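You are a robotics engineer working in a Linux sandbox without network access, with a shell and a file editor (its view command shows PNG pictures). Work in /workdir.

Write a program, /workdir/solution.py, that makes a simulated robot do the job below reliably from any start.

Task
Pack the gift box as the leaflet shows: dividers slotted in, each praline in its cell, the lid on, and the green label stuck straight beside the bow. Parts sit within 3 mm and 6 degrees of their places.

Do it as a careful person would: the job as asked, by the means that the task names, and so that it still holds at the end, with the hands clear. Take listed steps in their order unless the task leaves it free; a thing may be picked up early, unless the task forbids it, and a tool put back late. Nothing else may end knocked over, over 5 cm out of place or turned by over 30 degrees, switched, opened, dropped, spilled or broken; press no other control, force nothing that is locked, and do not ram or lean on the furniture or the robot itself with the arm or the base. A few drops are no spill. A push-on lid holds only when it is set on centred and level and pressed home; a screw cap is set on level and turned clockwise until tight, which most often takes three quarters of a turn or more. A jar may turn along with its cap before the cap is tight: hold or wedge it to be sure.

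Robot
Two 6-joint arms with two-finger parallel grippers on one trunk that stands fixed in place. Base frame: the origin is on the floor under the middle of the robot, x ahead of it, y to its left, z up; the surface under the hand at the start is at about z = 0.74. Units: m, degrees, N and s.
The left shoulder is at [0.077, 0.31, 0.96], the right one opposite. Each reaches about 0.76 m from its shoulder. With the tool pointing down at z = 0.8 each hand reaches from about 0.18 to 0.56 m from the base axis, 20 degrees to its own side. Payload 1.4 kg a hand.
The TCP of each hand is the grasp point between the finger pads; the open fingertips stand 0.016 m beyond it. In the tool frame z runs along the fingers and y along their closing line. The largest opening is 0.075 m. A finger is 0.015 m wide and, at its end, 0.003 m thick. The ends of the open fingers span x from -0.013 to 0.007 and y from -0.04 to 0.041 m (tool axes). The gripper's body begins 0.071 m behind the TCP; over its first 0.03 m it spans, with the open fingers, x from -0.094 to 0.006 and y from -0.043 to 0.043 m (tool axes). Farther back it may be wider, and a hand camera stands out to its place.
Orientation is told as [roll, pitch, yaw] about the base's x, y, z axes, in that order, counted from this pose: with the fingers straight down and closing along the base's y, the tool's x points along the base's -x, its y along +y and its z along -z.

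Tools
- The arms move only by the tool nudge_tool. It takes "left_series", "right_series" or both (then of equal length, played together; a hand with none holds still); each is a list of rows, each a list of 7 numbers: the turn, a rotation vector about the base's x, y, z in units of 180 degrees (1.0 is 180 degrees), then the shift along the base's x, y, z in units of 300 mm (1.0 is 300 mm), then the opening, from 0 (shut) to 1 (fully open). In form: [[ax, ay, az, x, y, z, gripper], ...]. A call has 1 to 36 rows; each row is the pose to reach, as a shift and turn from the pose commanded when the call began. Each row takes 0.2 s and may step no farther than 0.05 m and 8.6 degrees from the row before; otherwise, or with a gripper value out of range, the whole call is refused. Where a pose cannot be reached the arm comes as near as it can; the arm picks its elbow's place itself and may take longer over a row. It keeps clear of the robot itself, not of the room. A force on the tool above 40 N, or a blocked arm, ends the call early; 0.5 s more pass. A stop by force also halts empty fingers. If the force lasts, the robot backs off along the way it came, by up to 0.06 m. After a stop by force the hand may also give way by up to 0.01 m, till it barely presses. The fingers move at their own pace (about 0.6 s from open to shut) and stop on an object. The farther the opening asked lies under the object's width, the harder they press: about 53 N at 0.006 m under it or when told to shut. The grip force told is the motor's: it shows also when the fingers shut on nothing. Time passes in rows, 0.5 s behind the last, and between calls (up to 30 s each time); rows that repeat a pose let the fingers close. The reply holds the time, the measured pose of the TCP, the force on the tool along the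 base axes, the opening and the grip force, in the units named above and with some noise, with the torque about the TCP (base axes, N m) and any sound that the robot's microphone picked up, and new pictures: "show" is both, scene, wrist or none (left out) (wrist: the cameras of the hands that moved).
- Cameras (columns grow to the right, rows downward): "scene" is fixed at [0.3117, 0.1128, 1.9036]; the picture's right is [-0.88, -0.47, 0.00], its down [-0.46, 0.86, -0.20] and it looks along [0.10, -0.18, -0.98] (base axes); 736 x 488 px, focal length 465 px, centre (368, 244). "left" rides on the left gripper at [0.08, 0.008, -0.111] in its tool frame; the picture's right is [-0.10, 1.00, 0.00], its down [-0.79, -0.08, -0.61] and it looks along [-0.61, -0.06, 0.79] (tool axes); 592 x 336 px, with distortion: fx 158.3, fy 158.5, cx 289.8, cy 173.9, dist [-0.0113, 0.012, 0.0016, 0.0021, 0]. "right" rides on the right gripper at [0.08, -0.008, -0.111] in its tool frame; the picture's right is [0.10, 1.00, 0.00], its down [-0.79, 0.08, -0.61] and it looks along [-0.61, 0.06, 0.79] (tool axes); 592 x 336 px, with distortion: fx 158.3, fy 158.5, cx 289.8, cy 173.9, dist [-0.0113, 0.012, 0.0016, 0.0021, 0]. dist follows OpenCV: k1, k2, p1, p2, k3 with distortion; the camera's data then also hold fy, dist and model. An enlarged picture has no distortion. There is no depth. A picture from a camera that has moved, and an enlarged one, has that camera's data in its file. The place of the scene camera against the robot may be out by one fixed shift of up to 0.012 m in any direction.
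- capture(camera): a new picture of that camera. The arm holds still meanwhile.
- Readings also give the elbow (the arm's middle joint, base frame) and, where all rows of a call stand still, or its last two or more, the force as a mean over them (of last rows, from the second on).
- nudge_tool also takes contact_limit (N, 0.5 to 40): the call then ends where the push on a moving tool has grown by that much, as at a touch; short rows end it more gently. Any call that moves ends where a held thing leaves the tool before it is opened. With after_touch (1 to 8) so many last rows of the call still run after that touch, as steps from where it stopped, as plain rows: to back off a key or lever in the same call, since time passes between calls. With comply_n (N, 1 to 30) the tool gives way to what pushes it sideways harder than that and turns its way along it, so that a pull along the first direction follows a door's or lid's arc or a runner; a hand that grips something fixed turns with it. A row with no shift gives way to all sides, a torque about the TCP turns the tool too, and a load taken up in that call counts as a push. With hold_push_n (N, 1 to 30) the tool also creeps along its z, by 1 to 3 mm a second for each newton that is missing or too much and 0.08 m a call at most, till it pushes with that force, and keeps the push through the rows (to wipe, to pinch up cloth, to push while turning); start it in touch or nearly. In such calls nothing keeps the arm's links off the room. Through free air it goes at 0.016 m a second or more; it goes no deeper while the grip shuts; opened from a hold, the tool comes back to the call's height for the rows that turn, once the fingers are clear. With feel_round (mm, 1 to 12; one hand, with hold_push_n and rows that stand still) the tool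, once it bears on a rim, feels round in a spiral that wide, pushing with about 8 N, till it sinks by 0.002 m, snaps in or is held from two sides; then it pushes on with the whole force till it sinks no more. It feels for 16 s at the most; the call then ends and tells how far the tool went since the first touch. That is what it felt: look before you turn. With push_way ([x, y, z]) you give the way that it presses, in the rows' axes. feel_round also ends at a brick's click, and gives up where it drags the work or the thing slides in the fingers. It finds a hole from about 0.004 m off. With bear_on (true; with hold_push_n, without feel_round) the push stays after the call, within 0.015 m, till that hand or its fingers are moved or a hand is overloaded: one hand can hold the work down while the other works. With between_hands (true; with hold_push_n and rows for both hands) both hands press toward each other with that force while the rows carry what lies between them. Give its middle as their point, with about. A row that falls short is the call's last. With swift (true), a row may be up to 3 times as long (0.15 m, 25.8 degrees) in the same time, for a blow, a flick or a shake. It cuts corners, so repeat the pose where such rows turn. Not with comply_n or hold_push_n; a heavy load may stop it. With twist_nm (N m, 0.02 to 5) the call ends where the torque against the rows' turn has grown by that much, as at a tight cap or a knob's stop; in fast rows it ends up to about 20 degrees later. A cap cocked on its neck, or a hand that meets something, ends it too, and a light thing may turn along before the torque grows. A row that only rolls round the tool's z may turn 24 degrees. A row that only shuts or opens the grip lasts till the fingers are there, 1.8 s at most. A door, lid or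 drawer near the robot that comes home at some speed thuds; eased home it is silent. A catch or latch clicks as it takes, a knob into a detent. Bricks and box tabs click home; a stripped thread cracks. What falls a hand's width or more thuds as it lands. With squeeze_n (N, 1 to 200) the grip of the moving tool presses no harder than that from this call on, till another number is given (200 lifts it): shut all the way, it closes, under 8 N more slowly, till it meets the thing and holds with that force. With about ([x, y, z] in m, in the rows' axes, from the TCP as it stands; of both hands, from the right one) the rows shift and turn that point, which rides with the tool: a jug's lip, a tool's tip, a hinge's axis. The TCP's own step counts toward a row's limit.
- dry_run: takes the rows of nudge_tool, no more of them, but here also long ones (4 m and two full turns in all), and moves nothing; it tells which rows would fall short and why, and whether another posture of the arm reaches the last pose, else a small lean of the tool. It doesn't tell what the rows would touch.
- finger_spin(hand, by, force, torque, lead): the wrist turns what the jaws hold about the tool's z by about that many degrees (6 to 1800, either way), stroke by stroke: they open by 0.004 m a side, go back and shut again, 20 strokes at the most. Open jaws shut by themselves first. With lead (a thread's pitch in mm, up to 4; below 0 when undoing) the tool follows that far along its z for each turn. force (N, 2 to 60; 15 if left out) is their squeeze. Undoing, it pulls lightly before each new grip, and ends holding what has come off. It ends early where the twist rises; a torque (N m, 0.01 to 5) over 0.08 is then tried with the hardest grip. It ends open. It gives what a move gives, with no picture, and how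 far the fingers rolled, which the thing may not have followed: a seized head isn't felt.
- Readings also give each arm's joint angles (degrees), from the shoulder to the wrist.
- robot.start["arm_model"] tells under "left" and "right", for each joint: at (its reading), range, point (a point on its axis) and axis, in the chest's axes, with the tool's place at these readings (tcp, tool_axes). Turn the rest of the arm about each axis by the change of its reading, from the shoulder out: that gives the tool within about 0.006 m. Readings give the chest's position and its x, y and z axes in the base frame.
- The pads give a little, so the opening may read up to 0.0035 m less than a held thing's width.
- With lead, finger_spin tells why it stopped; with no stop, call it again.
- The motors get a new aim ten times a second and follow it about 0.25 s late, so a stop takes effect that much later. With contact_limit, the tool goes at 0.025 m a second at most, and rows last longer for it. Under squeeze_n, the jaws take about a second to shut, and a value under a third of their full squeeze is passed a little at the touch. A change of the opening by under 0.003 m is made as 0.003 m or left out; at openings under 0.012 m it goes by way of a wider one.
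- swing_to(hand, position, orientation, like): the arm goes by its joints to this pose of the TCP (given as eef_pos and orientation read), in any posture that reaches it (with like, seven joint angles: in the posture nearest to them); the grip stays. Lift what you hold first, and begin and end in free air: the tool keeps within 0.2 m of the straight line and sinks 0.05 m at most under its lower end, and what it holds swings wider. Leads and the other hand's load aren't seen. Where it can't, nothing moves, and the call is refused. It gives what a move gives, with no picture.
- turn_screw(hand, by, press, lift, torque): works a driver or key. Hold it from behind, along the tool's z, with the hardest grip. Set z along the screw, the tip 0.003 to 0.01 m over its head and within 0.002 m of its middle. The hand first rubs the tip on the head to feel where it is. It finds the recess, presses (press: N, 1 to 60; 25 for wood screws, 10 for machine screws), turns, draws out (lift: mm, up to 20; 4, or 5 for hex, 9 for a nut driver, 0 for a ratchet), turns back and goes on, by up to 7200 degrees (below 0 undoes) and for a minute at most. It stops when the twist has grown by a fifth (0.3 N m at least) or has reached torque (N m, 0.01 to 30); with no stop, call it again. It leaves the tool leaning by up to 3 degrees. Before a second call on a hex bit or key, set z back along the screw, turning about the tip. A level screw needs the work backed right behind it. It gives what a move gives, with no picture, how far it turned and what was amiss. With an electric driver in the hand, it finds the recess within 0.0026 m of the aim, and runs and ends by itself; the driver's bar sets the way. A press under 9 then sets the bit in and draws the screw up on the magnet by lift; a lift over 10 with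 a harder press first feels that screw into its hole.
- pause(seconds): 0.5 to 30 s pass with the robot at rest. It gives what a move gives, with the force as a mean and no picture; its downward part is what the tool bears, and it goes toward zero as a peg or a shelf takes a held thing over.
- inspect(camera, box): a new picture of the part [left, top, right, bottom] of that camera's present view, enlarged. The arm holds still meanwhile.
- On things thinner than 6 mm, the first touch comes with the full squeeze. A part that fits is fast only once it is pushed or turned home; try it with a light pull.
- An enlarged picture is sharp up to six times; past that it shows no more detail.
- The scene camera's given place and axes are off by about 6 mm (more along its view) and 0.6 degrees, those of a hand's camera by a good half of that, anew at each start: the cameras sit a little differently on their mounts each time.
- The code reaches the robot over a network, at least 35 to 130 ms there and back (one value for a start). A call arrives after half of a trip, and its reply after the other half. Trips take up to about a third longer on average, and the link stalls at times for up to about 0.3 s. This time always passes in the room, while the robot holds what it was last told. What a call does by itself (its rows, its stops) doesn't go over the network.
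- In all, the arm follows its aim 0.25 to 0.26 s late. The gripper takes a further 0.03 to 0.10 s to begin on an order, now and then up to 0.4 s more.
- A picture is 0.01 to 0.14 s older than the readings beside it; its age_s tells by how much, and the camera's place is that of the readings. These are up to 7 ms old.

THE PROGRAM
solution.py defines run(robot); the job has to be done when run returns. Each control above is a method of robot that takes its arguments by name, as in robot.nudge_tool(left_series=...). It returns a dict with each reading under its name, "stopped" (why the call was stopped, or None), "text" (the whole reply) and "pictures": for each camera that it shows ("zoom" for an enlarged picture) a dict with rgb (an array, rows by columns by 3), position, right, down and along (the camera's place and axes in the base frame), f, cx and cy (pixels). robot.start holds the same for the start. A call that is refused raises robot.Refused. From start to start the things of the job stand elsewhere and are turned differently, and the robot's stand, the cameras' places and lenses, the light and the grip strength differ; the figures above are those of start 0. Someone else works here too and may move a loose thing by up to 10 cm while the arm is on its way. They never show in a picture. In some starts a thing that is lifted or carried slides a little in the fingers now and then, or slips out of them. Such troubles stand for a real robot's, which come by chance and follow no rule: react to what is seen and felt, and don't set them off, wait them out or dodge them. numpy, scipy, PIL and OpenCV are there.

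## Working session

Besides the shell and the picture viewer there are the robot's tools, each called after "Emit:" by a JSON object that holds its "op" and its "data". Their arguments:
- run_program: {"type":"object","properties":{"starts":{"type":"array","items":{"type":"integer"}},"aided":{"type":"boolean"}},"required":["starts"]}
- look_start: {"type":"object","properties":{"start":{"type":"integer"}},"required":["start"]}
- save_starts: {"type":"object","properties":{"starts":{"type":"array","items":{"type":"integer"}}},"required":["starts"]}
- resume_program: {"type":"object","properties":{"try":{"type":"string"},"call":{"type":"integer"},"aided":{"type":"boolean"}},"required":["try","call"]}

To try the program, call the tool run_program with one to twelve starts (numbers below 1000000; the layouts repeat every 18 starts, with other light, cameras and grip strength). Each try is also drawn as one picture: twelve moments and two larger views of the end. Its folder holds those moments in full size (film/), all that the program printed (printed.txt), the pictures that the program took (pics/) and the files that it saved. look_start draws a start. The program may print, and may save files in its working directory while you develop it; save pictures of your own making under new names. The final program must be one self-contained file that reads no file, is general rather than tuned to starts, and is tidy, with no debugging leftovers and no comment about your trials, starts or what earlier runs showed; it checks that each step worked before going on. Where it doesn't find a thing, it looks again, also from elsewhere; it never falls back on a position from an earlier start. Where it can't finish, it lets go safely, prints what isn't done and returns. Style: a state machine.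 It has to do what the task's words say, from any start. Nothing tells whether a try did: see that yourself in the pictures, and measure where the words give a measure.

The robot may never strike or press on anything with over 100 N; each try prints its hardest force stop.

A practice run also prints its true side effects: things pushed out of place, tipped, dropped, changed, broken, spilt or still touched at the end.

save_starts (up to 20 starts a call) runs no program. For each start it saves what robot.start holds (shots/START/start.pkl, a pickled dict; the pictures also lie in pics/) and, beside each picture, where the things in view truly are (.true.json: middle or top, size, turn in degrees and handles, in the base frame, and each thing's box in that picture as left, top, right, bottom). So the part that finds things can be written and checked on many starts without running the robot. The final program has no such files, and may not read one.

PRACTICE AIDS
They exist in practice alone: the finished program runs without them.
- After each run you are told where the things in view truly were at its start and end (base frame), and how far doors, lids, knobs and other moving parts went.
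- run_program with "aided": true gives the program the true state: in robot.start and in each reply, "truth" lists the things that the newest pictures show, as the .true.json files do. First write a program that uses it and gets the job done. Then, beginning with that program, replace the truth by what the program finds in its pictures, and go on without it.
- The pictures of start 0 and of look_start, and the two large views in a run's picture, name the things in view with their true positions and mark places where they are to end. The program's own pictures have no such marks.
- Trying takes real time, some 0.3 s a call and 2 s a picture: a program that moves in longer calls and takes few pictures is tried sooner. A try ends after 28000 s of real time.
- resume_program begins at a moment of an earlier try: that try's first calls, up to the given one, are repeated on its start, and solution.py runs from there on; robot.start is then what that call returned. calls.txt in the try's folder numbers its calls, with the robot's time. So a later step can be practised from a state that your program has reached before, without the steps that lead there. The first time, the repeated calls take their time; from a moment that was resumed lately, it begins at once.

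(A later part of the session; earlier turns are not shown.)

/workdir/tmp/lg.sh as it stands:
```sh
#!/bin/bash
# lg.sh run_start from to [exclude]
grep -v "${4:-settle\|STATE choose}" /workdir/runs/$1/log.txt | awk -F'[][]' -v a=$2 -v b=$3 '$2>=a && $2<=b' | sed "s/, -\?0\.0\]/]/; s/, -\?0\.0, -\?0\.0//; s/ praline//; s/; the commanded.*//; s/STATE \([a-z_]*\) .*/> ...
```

Emit:
{"op": "run_program", "data": {"starts": [516,517,518,519,520,521,522,523,524,525,526,527], "aided": true}}

```text
start 516: the program ran to its end; ended at 1562 s after 711 calls; force stops 0; side effects: none; picture: runs/063_start516/film.png
truly, at the start (base frame, m): praline box middle [0.402, -0.098, 0.756], turned 82.0 degrees; long divider middle [0.476, -0.4, 0.752], turned -72.0 degrees; short divider middle [0.366, -0.331, 0.752], turned 18.0 degrees; short divider middle [0.382, -0.378, 0.752], turned 18.0 degrees; short divider middle [0.397, -0.426, 0.752], turned 18.0 degrees; short divider middle [0.413, -0.474, 0.752], turned 18.0 degrees; short divider middle [0.428, -0.521, 0.752], turned 18.0 degrees; dark dome praline middle [0.396, 0.12, 0.756], turned 143.0 degrees; dark dome praline middle [0.378, 0.061, 0.754], turned -57.0 degrees; white nut praline middle [0.725, 0.238, 0.749], turned 97.0 degrees; white nut praline middle [0.511, 0.269, 0.752], turned 97.0 degrees; square milk praline middle [0.334, 0.29, 0.754], turned -67.0 degrees; square milk praline middle [0.351, 0.201, 0.755], turned 48.0 degrees; pink fluted praline middle [0.441, 0.164, 0.756], turned -78.0 degrees; pink fluted praline middle [0.435, 0.073, 0.754], turned -98.0 degrees; green pistachio praline middle [0.522, 0.178, 0.755], turned -154.0 degrees
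truly, at the end (base frame, m): praline box middle [0.354, -0.137, 0.756], turned -20.0 degrees; long divider middle [0.354, -0.137, 0.753], turned -20.0 degrees; short divider middle [0.428, -0.163, 0.753], turned 70.0 degrees; short divider middle [0.391, -0.149, 0.753], turned 70.0 degrees; short divider middle [0.354, -0.137, 0.753], turned 71.0 degrees; short divider middle [0.317, -0.123, 0.753], turned 71.0 degrees; short divider middle [0.28, -0.11, 0.752], turned 71.0 degrees; dark dome praline middle [0.439, -0.189, 0.756], turned 137.0 degrees; dark dome praline middle [0.269, -0.086, 0.755], turned 1.0 degrees; white nut praline middle [0.306, -0.099, 0.753], turned 76.0 degrees; white nut praline middle [0.403, -0.175, 0.754], turned 76.0 degrees; square milk praline middle [0.365, -0.161, 0.755], turned -19.0 degrees; square milk praline middle [0.342, -0.111, 0.755], turned -19.0 degrees; pink fluted praline middle [0.33, -0.149, 0.755], turned -85.0 degrees; pink fluted praline middle [0.379, -0.125, 0.756], turned -57.0 degrees; green pistachio praline middle [0.293, -0.135, 0.755], turned 161.0 degrees
The gift box is packed.

start 517: the program ran to its end; ended at 1651 s after 754 calls; force stops 0; side effects: none; picture: runs/063_start517/film.png
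truly, at the start (base frame, m): praline box middle [0.435, -0.001, 0.756], turned -26.0 degrees; long divider middle [0.616, -0.327, 0.752], turned -94.0 degrees; short divider middle [0.539, -0.222, 0.752], turned -4.0 degrees; short divider middle [0.536, -0.272, 0.752], turned -4.0 degrees; short divider middle [0.533, -0.321, 0.752], turned -4.0 degrees; short divider middle [0.53, -0.371, 0.752], turned -4.0 degrees; short divider middle [0.527, -0.421, 0.752], turned -4.0 degrees; dark dome praline middle [0.421, 0.243, 0.751], turned 61.0 degrees; dark dome praline middle [0.393, 0.15, 0.751], turned 163.0 degrees; white nut praline middle [0.685, 0.385, 0.749], turned 125.0 degrees; white nut praline middle [0.668, 0.291, 0.749], turned 8.0 degrees; square milk praline middle [0.354, 0.475, 0.75], turned -49.0 degrees; square milk praline middle [0.488, 0.308, 0.755], turned -90.0 degrees; pink fluted praline middle [0.545, 0.251, 0.756], turned -90.0 degrees; pink fluted praline middle [0.545, 0.194, 0.756], turned -90.0 degrees; green pistachio praline middle [0.602, 0.252, 0.755], turned -90.0 degrees
truly, at the end (base frame, m): praline box middle [0.355, -0.1, 0.756], turned -19.0 degrees; long divider middle [0.355, -0.1, 0.753], turned 161.0 degrees; short divider middle [0.429, -0.125, 0.753], turned 71.0 degrees; short divider middle [0.392, -0.113, 0.753], turned 71.0 degrees; short divider middle [0.355, -0.1, 0.753], turned 71.0 degrees; short divider middle [0.318, -0.087, 0.753], turned 71.0 degrees; short divider middle [0.281, -0.075, 0.752], turned 71.0 degrees; dark dome praline middle [0.271, -0.051, 0.755], turned 40.0 degrees; dark dome praline middle [0.441, -0.149, 0.756], turned 160.0 degrees; white nut praline middle [0.308, -0.063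, 0.753], turned 95.0 degrees; white nut praline middle [0.404, -0.137, 0.754], turned -26.0 degrees; square milk praline middle [0.368, -0.125, 0.755], turned 162.0 degrees; square milk praline middle [0.344, -0.077, 0.755], turned 161.0 degrees; pink fluted praline middle [0.38, -0.088, 0.756], turned -65.0 degrees; pink fluted praline middle [0.33, -0.113, 0.755], turned -109.0 degrees; green pistachio praline middle [0.294, -0.099, 0.755], turned -139.0 degrees
The gift box is packed.

start 518: the program ran to its end; ended at 1692 s after 792 calls; force stops 0; side effects: none; picture: runs/063_start518/film.png
truly, at the start (base frame, m): praline box middle [0.378, -0.089, 0.756], turned 118.0 degrees; long divider middle [0.607, -0.366, 0.752], turned -89.0 degrees; short divider middle [0.522, -0.267, 0.752], turned 1.0 degrees; short divider middle [0.523, -0.317, 0.752], turned 1.0 degrees; short divider middle [0.524, -0.367, 0.752], turned 1.0 degrees; short divider middle [0.524, -0.417, 0.752], turned 1.0 degrees; short divider middle [0.525, -0.467, 0.752], turned 1.0 degrees; dark dome praline middle [0.452, 0.206, 0.754], turned -141.0 degrees; dark dome praline middle [0.38, 0.086, 0.751], turned 20.0 degrees; white nut praline middle [0.602, 0.315, 0.754], turned -90.0 degrees; white nut praline middle [0.694, 0.299, 0.749], turned 42.0 degrees; square milk praline middle [0.313, 0.351, 0.75], turned -155.0 degrees; square milk praline middle [0.372, 0.167, 0.75], turned -166.0 degrees; pink fluted praline middle [0.545, 0.201, 0.756], turned -90.0 degrees; pink fluted praline middle [0.496, 0.156, 0.756], turned -23.0 degrees; green pistachio praline middle [0.688, 0.218, 0.75], turned -50.0 degrees
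truly, at the end (base frame, m): praline box middle [0.354, -0.13, 0.756], turned 160.0 degrees; long divider middle [0.354, -0.13, 0.753], turned 160.0 degrees; short divider middle [0.428, -0.157, 0.753], turned 70.0 degrees; short divider middle [0.391, -0.143, 0.753], turned 70.0 degrees; short divider middle [0.354, -0.13, 0.753], turned 70.0 degrees; short divider middle [0.317, -0.117, 0.753], turned 70.0 degrees; short divider middle [0.281, -0.103, 0.752], turned 70.0 degrees; dark dome praline middle [0.27, -0.079, 0.755], turned -174.0 degrees; dark dome praline middle [0.437, -0.182, 0.756], turned 29.0 degrees; white nut praline middle [0.402, -0.167, 0.754], turned 175.0 degrees; white nut praline middle [0.306, -0.093, 0.753], turned 23.0 degrees; square milk praline middle [0.366, -0.155, 0.755], turned 160.0 degrees; square milk praline middle [0.342, -0.104, 0.755], turned 160.0 degrees; pink fluted praline middle [0.379, -0.118, 0.756], turned -111.0 degrees; pink fluted praline middle [0.328, -0.141, 0.755], turned -28.0 degrees; green pistachio praline middle [0.416, -0.133, 0.755], turned -80.0 degrees
The gift box is packed.

start 519: the program ran to its end; ended at 1667 s after 774 calls; force stops 0; side effects: none; picture: runs/063_start519/film.png
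truly, at the start (base frame, m): praline box middle [0.331, -0.112, 0.755], turned 100.0 degrees; long divider middle [0.587, -0.415, 0.752], turned -82.0 degrees; short divider middle [0.49, -0.328, 0.752], turned 8.0 degrees; short divider middle [0.497, -0.377, 0.752], turned 8.0 degrees; short divider middle [0.505, -0.427, 0.752], turned 8.0 degrees; short divider middle [0.512, -0.476, 0.752], turned 8.0 degrees; short divider middle [0.519, -0.526, 0.752], turned 8.0 degrees; dark dome praline middle [0.489, 0.139, 0.756], turned 20.0 degrees; dark dome praline middle [0.489, 0.065, 0.755], turned 77.0 degrees; white nut praline middle [0.676, 0.187, 0.749], turned -27.0 degrees; white nut praline middle [0.595, 0.183, 0.754], turned 159.0 degrees; square milk praline middle [0.469, 0.287, 0.755], turned 67.0 degrees; square milk praline middle [0.467, 0.196, 0.755], turned -33.0 degrees; pink fluted praline middle [0.545, 0.152, 0.756], turned -90.0 degrees; pink fluted praline middle [0.547, 0.057, 0.753], turned -83.0 degrees; green pistachio praline middle [0.675, 0.087, 0.75], turned 143.0 degrees
truly, at the end (base frame, m): praline box middle [0.366, -0.148, 0.756], turned -33.0 degrees; long divider middle [0.366, -0.148, 0.753], turned 147.0 degrees; short divider middle [0.431, -0.191, 0.753], turned 57.0 degrees; short divider middle [0.399, -0.17, 0.753], turned 57.0 degrees; short divider middle [0.366, -0.148, 0.753], turned 57.0 degrees; short divider middle [0.333, -0.127, 0.753], turned 57.0 degrees; short divider middle [0.3, -0.106, 0.752], turned 57.0 degrees; dark dome praline middle [0.435, -0.218, 0.756], turned 3.0 degrees; dark dome praline middle [0.295, -0.08, 0.755], turned 122.0 degrees; white nut praline middle [0.327, -0.1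, 0.754], turned -57.0 degrees; white nut praline middle [0.404, -0.196, 0.754], turned 127.0 degrees; square milk praline middle [0.373, -0.175, 0.755], turned -33.0 degrees; square milk praline middle [0.361, -0.122, 0.755], turned -33.0 degrees; pink fluted praline middle [0.339, -0.155, 0.755], turned -123.0 degrees; pink fluted praline middle [0.392, -0.142, 0.756], turned -56.0 degrees; green pistachio praline middle [0.427, -0.165, 0.755], turned 86.0 degrees
The gift box is packed.

start 520: the program ran to its end; ended at 1590 s after 736 calls; force stops 0; side effects: none; picture: runs/063_start520/film.png
truly, at the start (base frame, m): praline box middle [0.408, -0.129, 0.756], turned 69.0 degrees; long divider middle [0.616, -0.45, 0.752], turned -103.0 degrees; short divider middle [0.557, -0.334, 0.752], turned -13.0 degrees; short divider middle [0.546, -0.383, 0.752], turned -13.0 degrees; short divider middle [0.535, -0.432, 0.752], turned -13.0 degrees; short divider middle [0.524, -0.48, 0.752], turned -13.0 degrees; short divider middle [0.513, -0.529, 0.752], turned -13.0 degrees; dark dome praline middle [0.317, 0.089, 0.751], turned -177.0 degrees; dark dome praline middle [0.409, 0.109, 0.751], turned 171.0 degrees; white nut praline middle [0.634, 0.258, 0.752], turned 169.0 degrees; white nut praline middle [0.602, 0.208, 0.754], turned -90.0 degrees; square milk praline middle [0.474, 0.34, 0.75], turned -159.0 degrees; square milk praline middle [0.483, 0.228, 0.755], turned 82.0 degrees; pink fluted praline middle [0.545, 0.152, 0.756], turned -90.0 degrees; pink fluted praline middle [0.553, 0.067, 0.755], turned -29.0 degrees; green pistachio praline middle [0.602, 0.152, 0.755], turned -90.0 degrees
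truly, at the end (base frame, m): praline box middle [0.366, -0.159, 0.756], turned -31.0 degrees; long divider middle [0.366, -0.159, 0.753], turned 149.0 degrees; short divider middle [0.434, -0.199, 0.753], turned 59.0 degrees; short divider middle [0.4, -0.179, 0.753], turned 59.0 degrees; short divider middle [0.366, -0.16, 0.753], turned 59.0 degrees; short divider middle [0.332, -0.139, 0.753], turned 59.0 degrees; short divider middle [0.299, -0.119, 0.752], turned 59.0 degrees; dark dome praline middle [0.439, -0.225, 0.756], turned -178.0 degrees; dark dome praline middle [0.293, -0.093, 0.755], turned 156.0 degrees; white nut praline middle [0.327, -0.112, 0.754], turned 139.0 degrees; white nut praline middle [0.406, -0.204, 0.754], turned -121.0 degrees; square milk praline middle [0.373, -0.186, 0.755], turned 150.0 degrees; square milk praline middle [0.359, -0.131, 0.755], turned -31.0 degrees; pink fluted praline middle [0.339, -0.166, 0.755], turned -121.0 degrees; pink fluted praline middle [0.394, -0.151, 0.756], turned 15.0 degrees; green pistachio praline middle [0.306, -0.146, 0.755], turned -151.0 degrees
The gift box is packed.

start 521: the program ran to its end; ended at 1618 s after 767 calls; force stops 0; side effects: none; picture: runs/063_start521/film.png
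truly, at the start (base frame, m): praline box middle [0.411, -0.224, 0.756], turned 152.0 degrees; long divider middle [0.529, -0.532, 0.752], turned -107.0 degrees; short divider middle [0.48, -0.411, 0.752], turned -17.0 degrees; short divider middle [0.465, -0.459, 0.752], turned -17.0 degrees; short divider middle [0.45, -0.507, 0.752], turned -17.0 degrees; short divider middle [0.435, -0.555, 0.752], turned -17.0 degrees; short divider middle [0.42, -0.602, 0.752], turned -17.0 degrees; dark dome praline middle [0.466, 0.017, 0.755], turned -38.0 degrees; dark dome praline middle [0.418, -0.038, 0.751], turned -14.0 degrees; white nut praline middle [0.618, 0.151, 0.754], turned -94.0 degrees; white nut praline middle [0.619, 0.106, 0.754], turned 177.0 degrees; square milk praline middle [0.445, 0.292, 0.75], turned -12.0 degrees; square milk praline middle [0.372, 0.13, 0.75], turned 76.0 degrees; pink fluted praline middle [0.554, 0.041, 0.756], turned -94.0 degrees; pink fluted praline middle [0.527, -0.027, 0.756], turned -74.0 degrees; green pistachio praline middle [0.611, 0.037, 0.755], turned -94.0 degrees
truly, at the end (base frame, m): praline box middle [0.37, -0.163, 0.756], turned 148.0 degrees; long divider middle [0.37, -0.163, 0.753], turned 148.0 degrees; short divider middle [0.437, -0.204, 0.753], turned 58.0 degrees; short divider middle [0.403, -0.183, 0.753], turned 58.0 degrees; short divider middle [0.37, -0.162, 0.753], turned 58.0 degrees; short divider middle [0.337, -0.142, 0.753], turned 58.0 degrees; short divider middle [0.303, -0.121, 0.752], turned 58.0 degrees; dark dome praline middle [0.299, -0.096, 0.755], turned -69.0 degrees; dark dome praline middle [0.441, -0.229, 0.756], turned -2.0 degrees; white nut praline middle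 [0.408, -0.209, 0.754], turned -94.0 degrees; white nut praline middle [0.331, -0.116, 0.754], turned 144.0 degrees; square milk praline middle [0.363, -0.137, 0.755], turned -32.0 degrees; square milk praline middle [0.376, -0.189, 0.755], turned -32.0 degrees; pink fluted praline middle [0.397, -0.155, 0.756], turned -111.0 degrees; pink fluted praline middle [0.343, -0.169, 0.755], turned -45.0 degrees; green pistachio praline middle [0.31, -0.148, 0.755], turned -152.0 degrees
The gift box is packed.

start 522: the program ran to its end; ended at 1576 s after 741 calls; force stops 0; side effects: none; picture: runs/063_start522/film.png
truly, at the start (base frame, m): praline box middle [0.352, -0.109, 0.756], turned -53.0 degrees; long divider middle [0.544, -0.491, 0.752], turned -93.0 degrees; short divider middle [0.467, -0.386, 0.752], turned -3.0 degrees; short divider middle [0.464, -0.436, 0.752], turned -3.0 degrees; short divider middle [0.461, -0.486, 0.752], turned -3.0 degrees; short divider middle [0.458, -0.536, 0.752], turned -3.0 degrees; short divider middle [0.455, -0.586, 0.752], turned -3.0 degrees; dark dome praline middle [0.376, 0.103, 0.751], turned 37.0 degrees; dark dome praline middle [0.525, 0.045, 0.756], turned -93.0 degrees; white nut praline middle [0.628, 0.233, 0.754], turned 90.0 degrees; white nut praline middle [0.66, 0.162, 0.754], turned 39.0 degrees; square milk praline middle [0.435, 0.242, 0.75], turned 81.0 degrees; square milk praline middle [0.324, 0.145, 0.75], turned -130.0 degrees; pink fluted praline middle [0.582, 0.065, 0.756], turned 94.0 degrees; pink fluted praline middle [0.529, -0.089, 0.752], turned -64.0 degrees; green pistachio praline middle [0.642, 0.096, 0.755], turned -93.0 degrees
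truly, at the end (base frame, m): praline box middle [0.369, -0.162, 0.756], turned -31.0 degrees; long divider middle [0.369, -0.162, 0.753], turned 149.0 degrees; short divider middle [0.437, -0.202, 0.753], turned 59.0 degrees; short divider middle [0.402, -0.181, 0.753], turned 59.0 degrees; short divider middle [0.369, -0.162, 0.753], turned 59.0 degrees; short divider middle [0.335, -0.141, 0.753], turned 59.0 degrees; short divider middle [0.302, -0.122, 0.752], turned 59.0 degrees; dark dome praline middle [0.442, -0.228, 0.756], turned 22.0 degrees; dark dome praline middle [0.296, -0.096, 0.755], turned -110.0 degrees; white nut praline middle [0.409, -0.209, 0.754], turned 60.0 degrees; white nut praline middle [0.328, -0.115, 0.754], turned 9.0 degrees; square milk praline middle [0.362, -0.136, 0.755], turned -31.0 degrees; square milk praline middle [0.374, -0.188, 0.755], turned 149.0 degrees; pink fluted praline middle [0.396, -0.155, 0.756], turned 80.0 degrees; pink fluted praline middle [0.342, -0.169, 0.755], turned -34.0 degrees; green pistachio praline middle [0.309, -0.148, 0.755], turned -151.0 degrees
The gift box is packed.

start 523: the program ran to its end; ended at 1656 s after 752 calls; force stops 0; side effects: none; picture: runs/063_start523/film.png
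truly, at the start (base frame, m): praline box middle [0.471, -0.16, 0.756], turned -101.0 degrees; long divider middle [0.596, -0.452, 0.752], turned -70.0 degrees; short divider middle [0.484, -0.386, 0.752], turned 20.0 degrees; short divider middle [0.501, -0.433, 0.752], turned 20.0 degrees; short divider middle [0.517, -0.48, 0.752], turned 20.0 degrees; short divider middle [0.534, -0.527, 0.752], turned 20.0 degrees; short divider middle [0.551, -0.574, 0.752], turned 20.0 degrees; dark dome praline middle [0.472, 0.08, 0.756], turned -135.0 degrees; dark dome praline middle [0.29, -0.074, 0.751], turned 72.0 degrees; white nut praline middle [0.61, 0.2, 0.754], turned -92.0 degrees; white nut praline middle [0.613, 0.155, 0.754], turned 115.0 degrees; square milk praline middle [0.326, 0.325, 0.75], turned -8.0 degrees; square milk praline middle [0.379, 0.106, 0.75], turned -80.0 degrees; pink fluted praline middle [0.549, 0.088, 0.756], turned -92.0 degrees; pink fluted praline middle [0.554, 0.017, 0.756], turned -124.0 degrees; green pistachio praline middle [0.606, 0.086, 0.755], turned -92.0 degrees
truly, at the end (base frame, m): praline box middle [0.351, -0.206, 0.756], turned 158.0 degrees; long divider middle [0.351, -0.206, 0.753], turned -22.0 degrees; short divider middle [0.424, -0.236, 0.753], turned 68.0 degrees; short divider middle [0.388, -0.221, 0.753], turned 68.0 degrees; short divider middle [0.351, -0.206, 0.753], turned 68.0 degrees; short divider middle [0.315, -0.192, 0.753], turned 68.0 degrees; short divider middle [0.279, -0.177, 0.752], turned 68.0 degrees; dark dome praline middle [0.268, -0.153, 0.755], turned -172.0 degrees; dark dome praline middle [0.434, -0.259, 0.756], turned 95.0 degrees; white nut praline middle [0.398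, -0.245, 0.754], turned -113.0 degrees; white nut praline middle [0.305, -0.166, 0.753], turned 63.0 degrees; square milk praline middle [0.362, -0.233, 0.755], turned -22.0 degrees; square milk praline middle [0.341, -0.181, 0.755], turned 158.0 degrees; pink fluted praline middle [0.326, -0.216, 0.755], turned -128.0 degrees; pink fluted praline middle [0.377, -0.195, 0.756], turned -161.0 degrees; green pistachio praline middle [0.289, -0.202, 0.755], turned -142.0 degrees
The gift box is packed.

start 524: the program ran to its end; ended at 1827 s after 811 calls; force stops 0; side effects: none; picture: runs/063_start524/film.png
truly, at the start (base frame, m): praline box middle [0.491, -0.157, 0.756], turned -99.0 degrees; long divider middle [0.539, -0.466, 0.752], turned -107.0 degrees; short divider middle [0.489, -0.346, 0.752], turned -17.0 degrees; short divider middle [0.474, -0.394, 0.752], turned -17.0 degrees; short divider middle [0.46, -0.441, 0.752], turned -17.0 degrees; short divider middle [0.445, -0.489, 0.752], turned -17.0 degrees; short divider middle [0.43, -0.537, 0.752], turned -17.0 degrees; dark dome praline middle [0.434, 0.109, 0.751], turned 94.0 degrees; dark dome praline middle [0.526, 0.072, 0.756], turned 143.0 degrees; white nut praline middle [0.721, 0.277, 0.749], turned 19.0 degrees; white nut praline middle [0.768, 0.198, 0.749], turned 100.0 degrees; square milk praline middle [0.635, 0.284, 0.75], turned 56.0 degrees; square milk praline middle [0.549, 0.162, 0.755], turned -99.0 degrees; pink fluted praline middle [0.577, 0.103, 0.756], turned -123.0 degrees; pink fluted praline middle [0.595, 0.044, 0.756], turned -90.0 degrees; green pistachio praline middle [0.652, 0.102, 0.755], turned -90.0 degrees
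truly, at the end (base frame, m): praline box middle [0.365, -0.155, 0.756], turned 149.0 degrees; long divider middle [0.365, -0.155, 0.753], turned 148.0 degrees; short divider middle [0.432, -0.196, 0.753], turned 59.0 degrees; short divider middle [0.398, -0.176, 0.753], turned 59.0 degrees; short divider middle [0.364, -0.155, 0.753], turned 59.0 degrees; short divider middle [0.332, -0.135, 0.752], turned 58.0 degrees; short divider middle [0.298, -0.114, 0.752], turned 59.0 degrees; dark dome praline middle [0.437, -0.222, 0.756], turned 77.0 degrees; dark dome praline middle [0.292, -0.088, 0.755], turned 139.0 degrees; white nut praline middle [0.404, -0.202, 0.754], turned -28.0 degrees; white nut praline middle [0.325, -0.107, 0.753], turned 69.0 degrees; square milk praline middle [0.359, -0.128, 0.755], turned -32.0 degrees; square milk praline middle [0.372, -0.182, 0.755], turned 148.0 degrees; pink fluted praline middle [0.339, -0.162, 0.755], turned -140.0 degrees; pink fluted praline middle [0.392, -0.149, 0.755], turned -108.0 degrees; green pistachio praline middle [0.305, -0.142, 0.755], turned -152.0 degrees
The gift box is packed.

start 525: the program ran to its end; ended at 1790 s after 767 calls; force stops 1, the hardest at 40 N; side effects: none; picture: runs/063_start525/film.png
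truly, at the start (base frame, m): praline box middle [0.392, -0.178, 0.756], turned -106.0 degrees; long divider middle [0.469, -0.505, 0.752], turned -114.0 degrees; short divider middle [0.433, -0.38, 0.752], turned -24.0 degrees; short divider middle [0.413, -0.425, 0.752], turned -24.0 degrees; short divider middle [0.393, -0.471, 0.752], turned -24.0 degrees; short divider middle [0.373, -0.517, 0.752], turned -24.0 degrees; short divider middle [0.352, -0.563, 0.752], turned -24.0 degrees; dark dome praline middle [0.488, 0.115, 0.756], turned 54.0 degrees; dark dome praline middle [0.478, 0.056, 0.756], turned -87.0 degrees; white nut praline middle [0.602, 0.215, 0.754], turned -90.0 degrees; white nut praline middle [0.665, 0.145, 0.749], turned -52.0 degrees; square milk praline middle [0.488, 0.216, 0.755], turned -90.0 degrees; square milk praline middle [0.488, 0.159, 0.755], turned -90.0 degrees; pink fluted praline middle [0.545, 0.102, 0.756], turned -90.0 degrees; pink fluted praline middle [0.57, 0.031, 0.756], turned -173.0 degrees; green pistachio praline middle [0.64, 0.085, 0.753], turned 68.0 degrees
truly, at the end (base frame, m): praline box middle [0.36, -0.159, 0.756], turned 150.0 degrees; long divider middle [0.36, -0.159, 0.753], turned 150.0 degrees; short divider middle [0.428, -0.199, 0.753], turned 60.0 degrees; short divider middle [0.393, -0.179, 0.753], turned 59.0 degrees; short divider middle [0.36, -0.159, 0.753], turned 60.0 degrees; short divider middle [0.326, -0.139, 0.753], turned 59.0 degrees; short divider middle [0.292, -0.12, 0.752], turned 59.0 degrees; dark dome praline middle [0.434, -0.226, 0.756], turned 38.0 degrees; dark dome praline middle [0.286, -0.094, 0.755], turned -102.0 degrees; white nut praline middle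 [0.4, -0.204, 0.754], turned -120.0 degrees; white nut praline middle [0.319, -0.113, 0.754], turned -83.0 degrees; square milk praline middle [0.353, -0.132, 0.755], turned 150.0 degrees; square milk praline middle [0.367, -0.186, 0.755], turned 150.0 degrees; pink fluted praline middle [0.333, -0.166, 0.755], turned -105.0 degrees; pink fluted praline middle [0.387, -0.151, 0.756], turned 171.0 degrees; green pistachio praline middle [0.3, -0.147, 0.755], turned 30.0 degrees
Giving up: the label is not to be seen
Not done: stick the label on

start 526: the program ran to its end; ended at 1680 s after 772 calls; force stops 0; side effects: none; picture: runs/063_start526/film.png
truly, at the start (base frame, m): praline box middle [0.536, -0.131, 0.756], turned 92.0 degrees; long divider middle [0.512, -0.485, 0.752], turned -114.0 degrees; short divider middle [0.477, -0.36, 0.752], turned -24.0 degrees; short divider middle [0.457, -0.406, 0.752], turned -24.0 degrees; short divider middle [0.436, -0.451, 0.752], turned -24.0 degrees; short divider middle [0.416, -0.497, 0.752], turned -24.0 degrees; short divider middle [0.396, -0.543, 0.752], turned -24.0 degrees; dark dome praline middle [0.415, 0.138, 0.751], turned 0.0 degrees; dark dome praline middle [0.433, -0.02, 0.751], turned -58.0 degrees; white nut praline middle [0.789, 0.172, 0.749], turned -41.0 degrees; white nut praline middle [0.66, 0.181, 0.754], turned 38.0 degrees; square milk praline middle [0.418, 0.275, 0.75], turned 101.0 degrees; square milk praline middle [0.52, 0.194, 0.755], turned -121.0 degrees; pink fluted praline middle [0.595, 0.102, 0.756], turned -90.0 degrees; pink fluted praline middle [0.595, 0.045, 0.756], turned -90.0 degrees; green pistachio praline middle [0.715, 0.138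, 0.75], turned -19.0 degrees
truly, at the end (base frame, m): praline box middle [0.371, -0.162, 0.756], turned -31.0 degrees; long divider middle [0.371, -0.162, 0.753], turned -30.0 degrees; short divider middle [0.439, -0.201, 0.753], turned 59.0 degrees; short divider middle [0.406, -0.182, 0.753], turned 59.0 degrees; short divider middle [0.371, -0.162, 0.753], turned 59.0 degrees; short divider middle [0.338, -0.142, 0.752], turned 59.0 degrees; short divider middle [0.304, -0.122, 0.752], turned 60.0 degrees; dark dome praline middle [0.445, -0.228, 0.756], turned -16.0 degrees; dark dome praline middle [0.298, -0.095, 0.755], turned -45.0 degrees; white nut praline middle [0.331, -0.116, 0.753], turned -101.0 degrees; white nut praline middle [0.412, -0.208, 0.754], turned 8.0 degrees; square milk praline middle [0.378, -0.187, 0.755], turned -30.0 degrees; square milk praline middle [0.364, -0.134, 0.755], turned 149.0 degrees; pink fluted praline middle [0.343, -0.168, 0.755], turned -113.0 degrees; pink fluted praline middle [0.398, -0.155, 0.756], turned -106.0 degrees; green pistachio praline middle [0.431, -0.175, 0.755], turned -90.0 degrees
The gift box is packed.

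start 527: the program ran to its end; ended at 1590 s after 720 calls; force stops 0; side effects: none; picture: runs/063_start527/film.png
truly, at the start (base frame, m): praline box middle [0.384, -0.087, 0.756], turned -54.0 degrees; long divider middle [0.59, -0.403, 0.752], turned -97.0 degrees; short divider middle [0.52, -0.293, 0.752], turned -7.0 degrees; short divider middle [0.514, -0.343, 0.752], turned -7.0 degrees; short divider middle [0.507, -0.392, 0.752], turned -7.0 degrees; short divider middle [0.501, -0.442, 0.752], turned -7.0 degrees; short divider middle [0.495, -0.492, 0.752], turned -7.0 degrees; dark dome praline middle [0.441, 0.136, 0.755], turned -135.0 degrees; dark dome praline middle [0.448, 0.07, 0.756], turned 31.0 degrees; white nut praline middle [0.589, 0.252, 0.754], turned -92.0 degrees; white nut praline middle [0.696, 0.16, 0.749], turned -82.0 degrees; square milk praline middle [0.454, 0.277, 0.755], turned -34.0 degrees; square milk praline middle [0.473, 0.2, 0.755], turned -92.0 degrees; pink fluted praline middle [0.527, 0.14, 0.756], turned -92.0 degrees; pink fluted praline middle [0.533, 0.051, 0.754], turned -13.0 degrees; green pistachio praline middle [0.609, 0.177, 0.755], turned 99.0 degrees
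truly, at the end (base frame, m): praline box middle [0.356, -0.143, 0.756], turned -19.0 degrees; long divider middle [0.356, -0.143, 0.753], turned 161.0 degrees; short divider middle [0.43, -0.169, 0.753], turned 71.0 degrees; short divider middle [0.393, -0.156, 0.753], turned 71.0 degrees; short divider middle [0.356, -0.143, 0.753], turned 71.0 degrees; short divider middle [0.318, -0.13, 0.753], turned 71.0 degrees; short divider middle [0.282, -0.118, 0.752], turned 71.0 degrees; dark dome praline middle [0.441, -0.193, 0.756], turned -156.0 degrees; dark dome praline middle [0.27, -0.094, 0.755], turned 27.0 degrees; white nut praline middle [0.405, -0.179, 0.754], turned -126.0 degrees; white nut praline middle [0.308, -0.105, 0.753], turned -101.0 degrees; square milk praline middle [0.368, -0.168, 0.755], turned -19.0 degrees; square milk praline middle [0.343, -0.118, 0.755], turned 161.0 degrees; pink fluted praline middle [0.331, -0.155, 0.755], turned -112.0 degrees; pink fluted praline middle [0.381, -0.133, 0.756], turned 15.0 degrees; green pistachio praline middle [0.294, -0.143, 0.755], turned 41.0 degrees
The gift box is packed.
```

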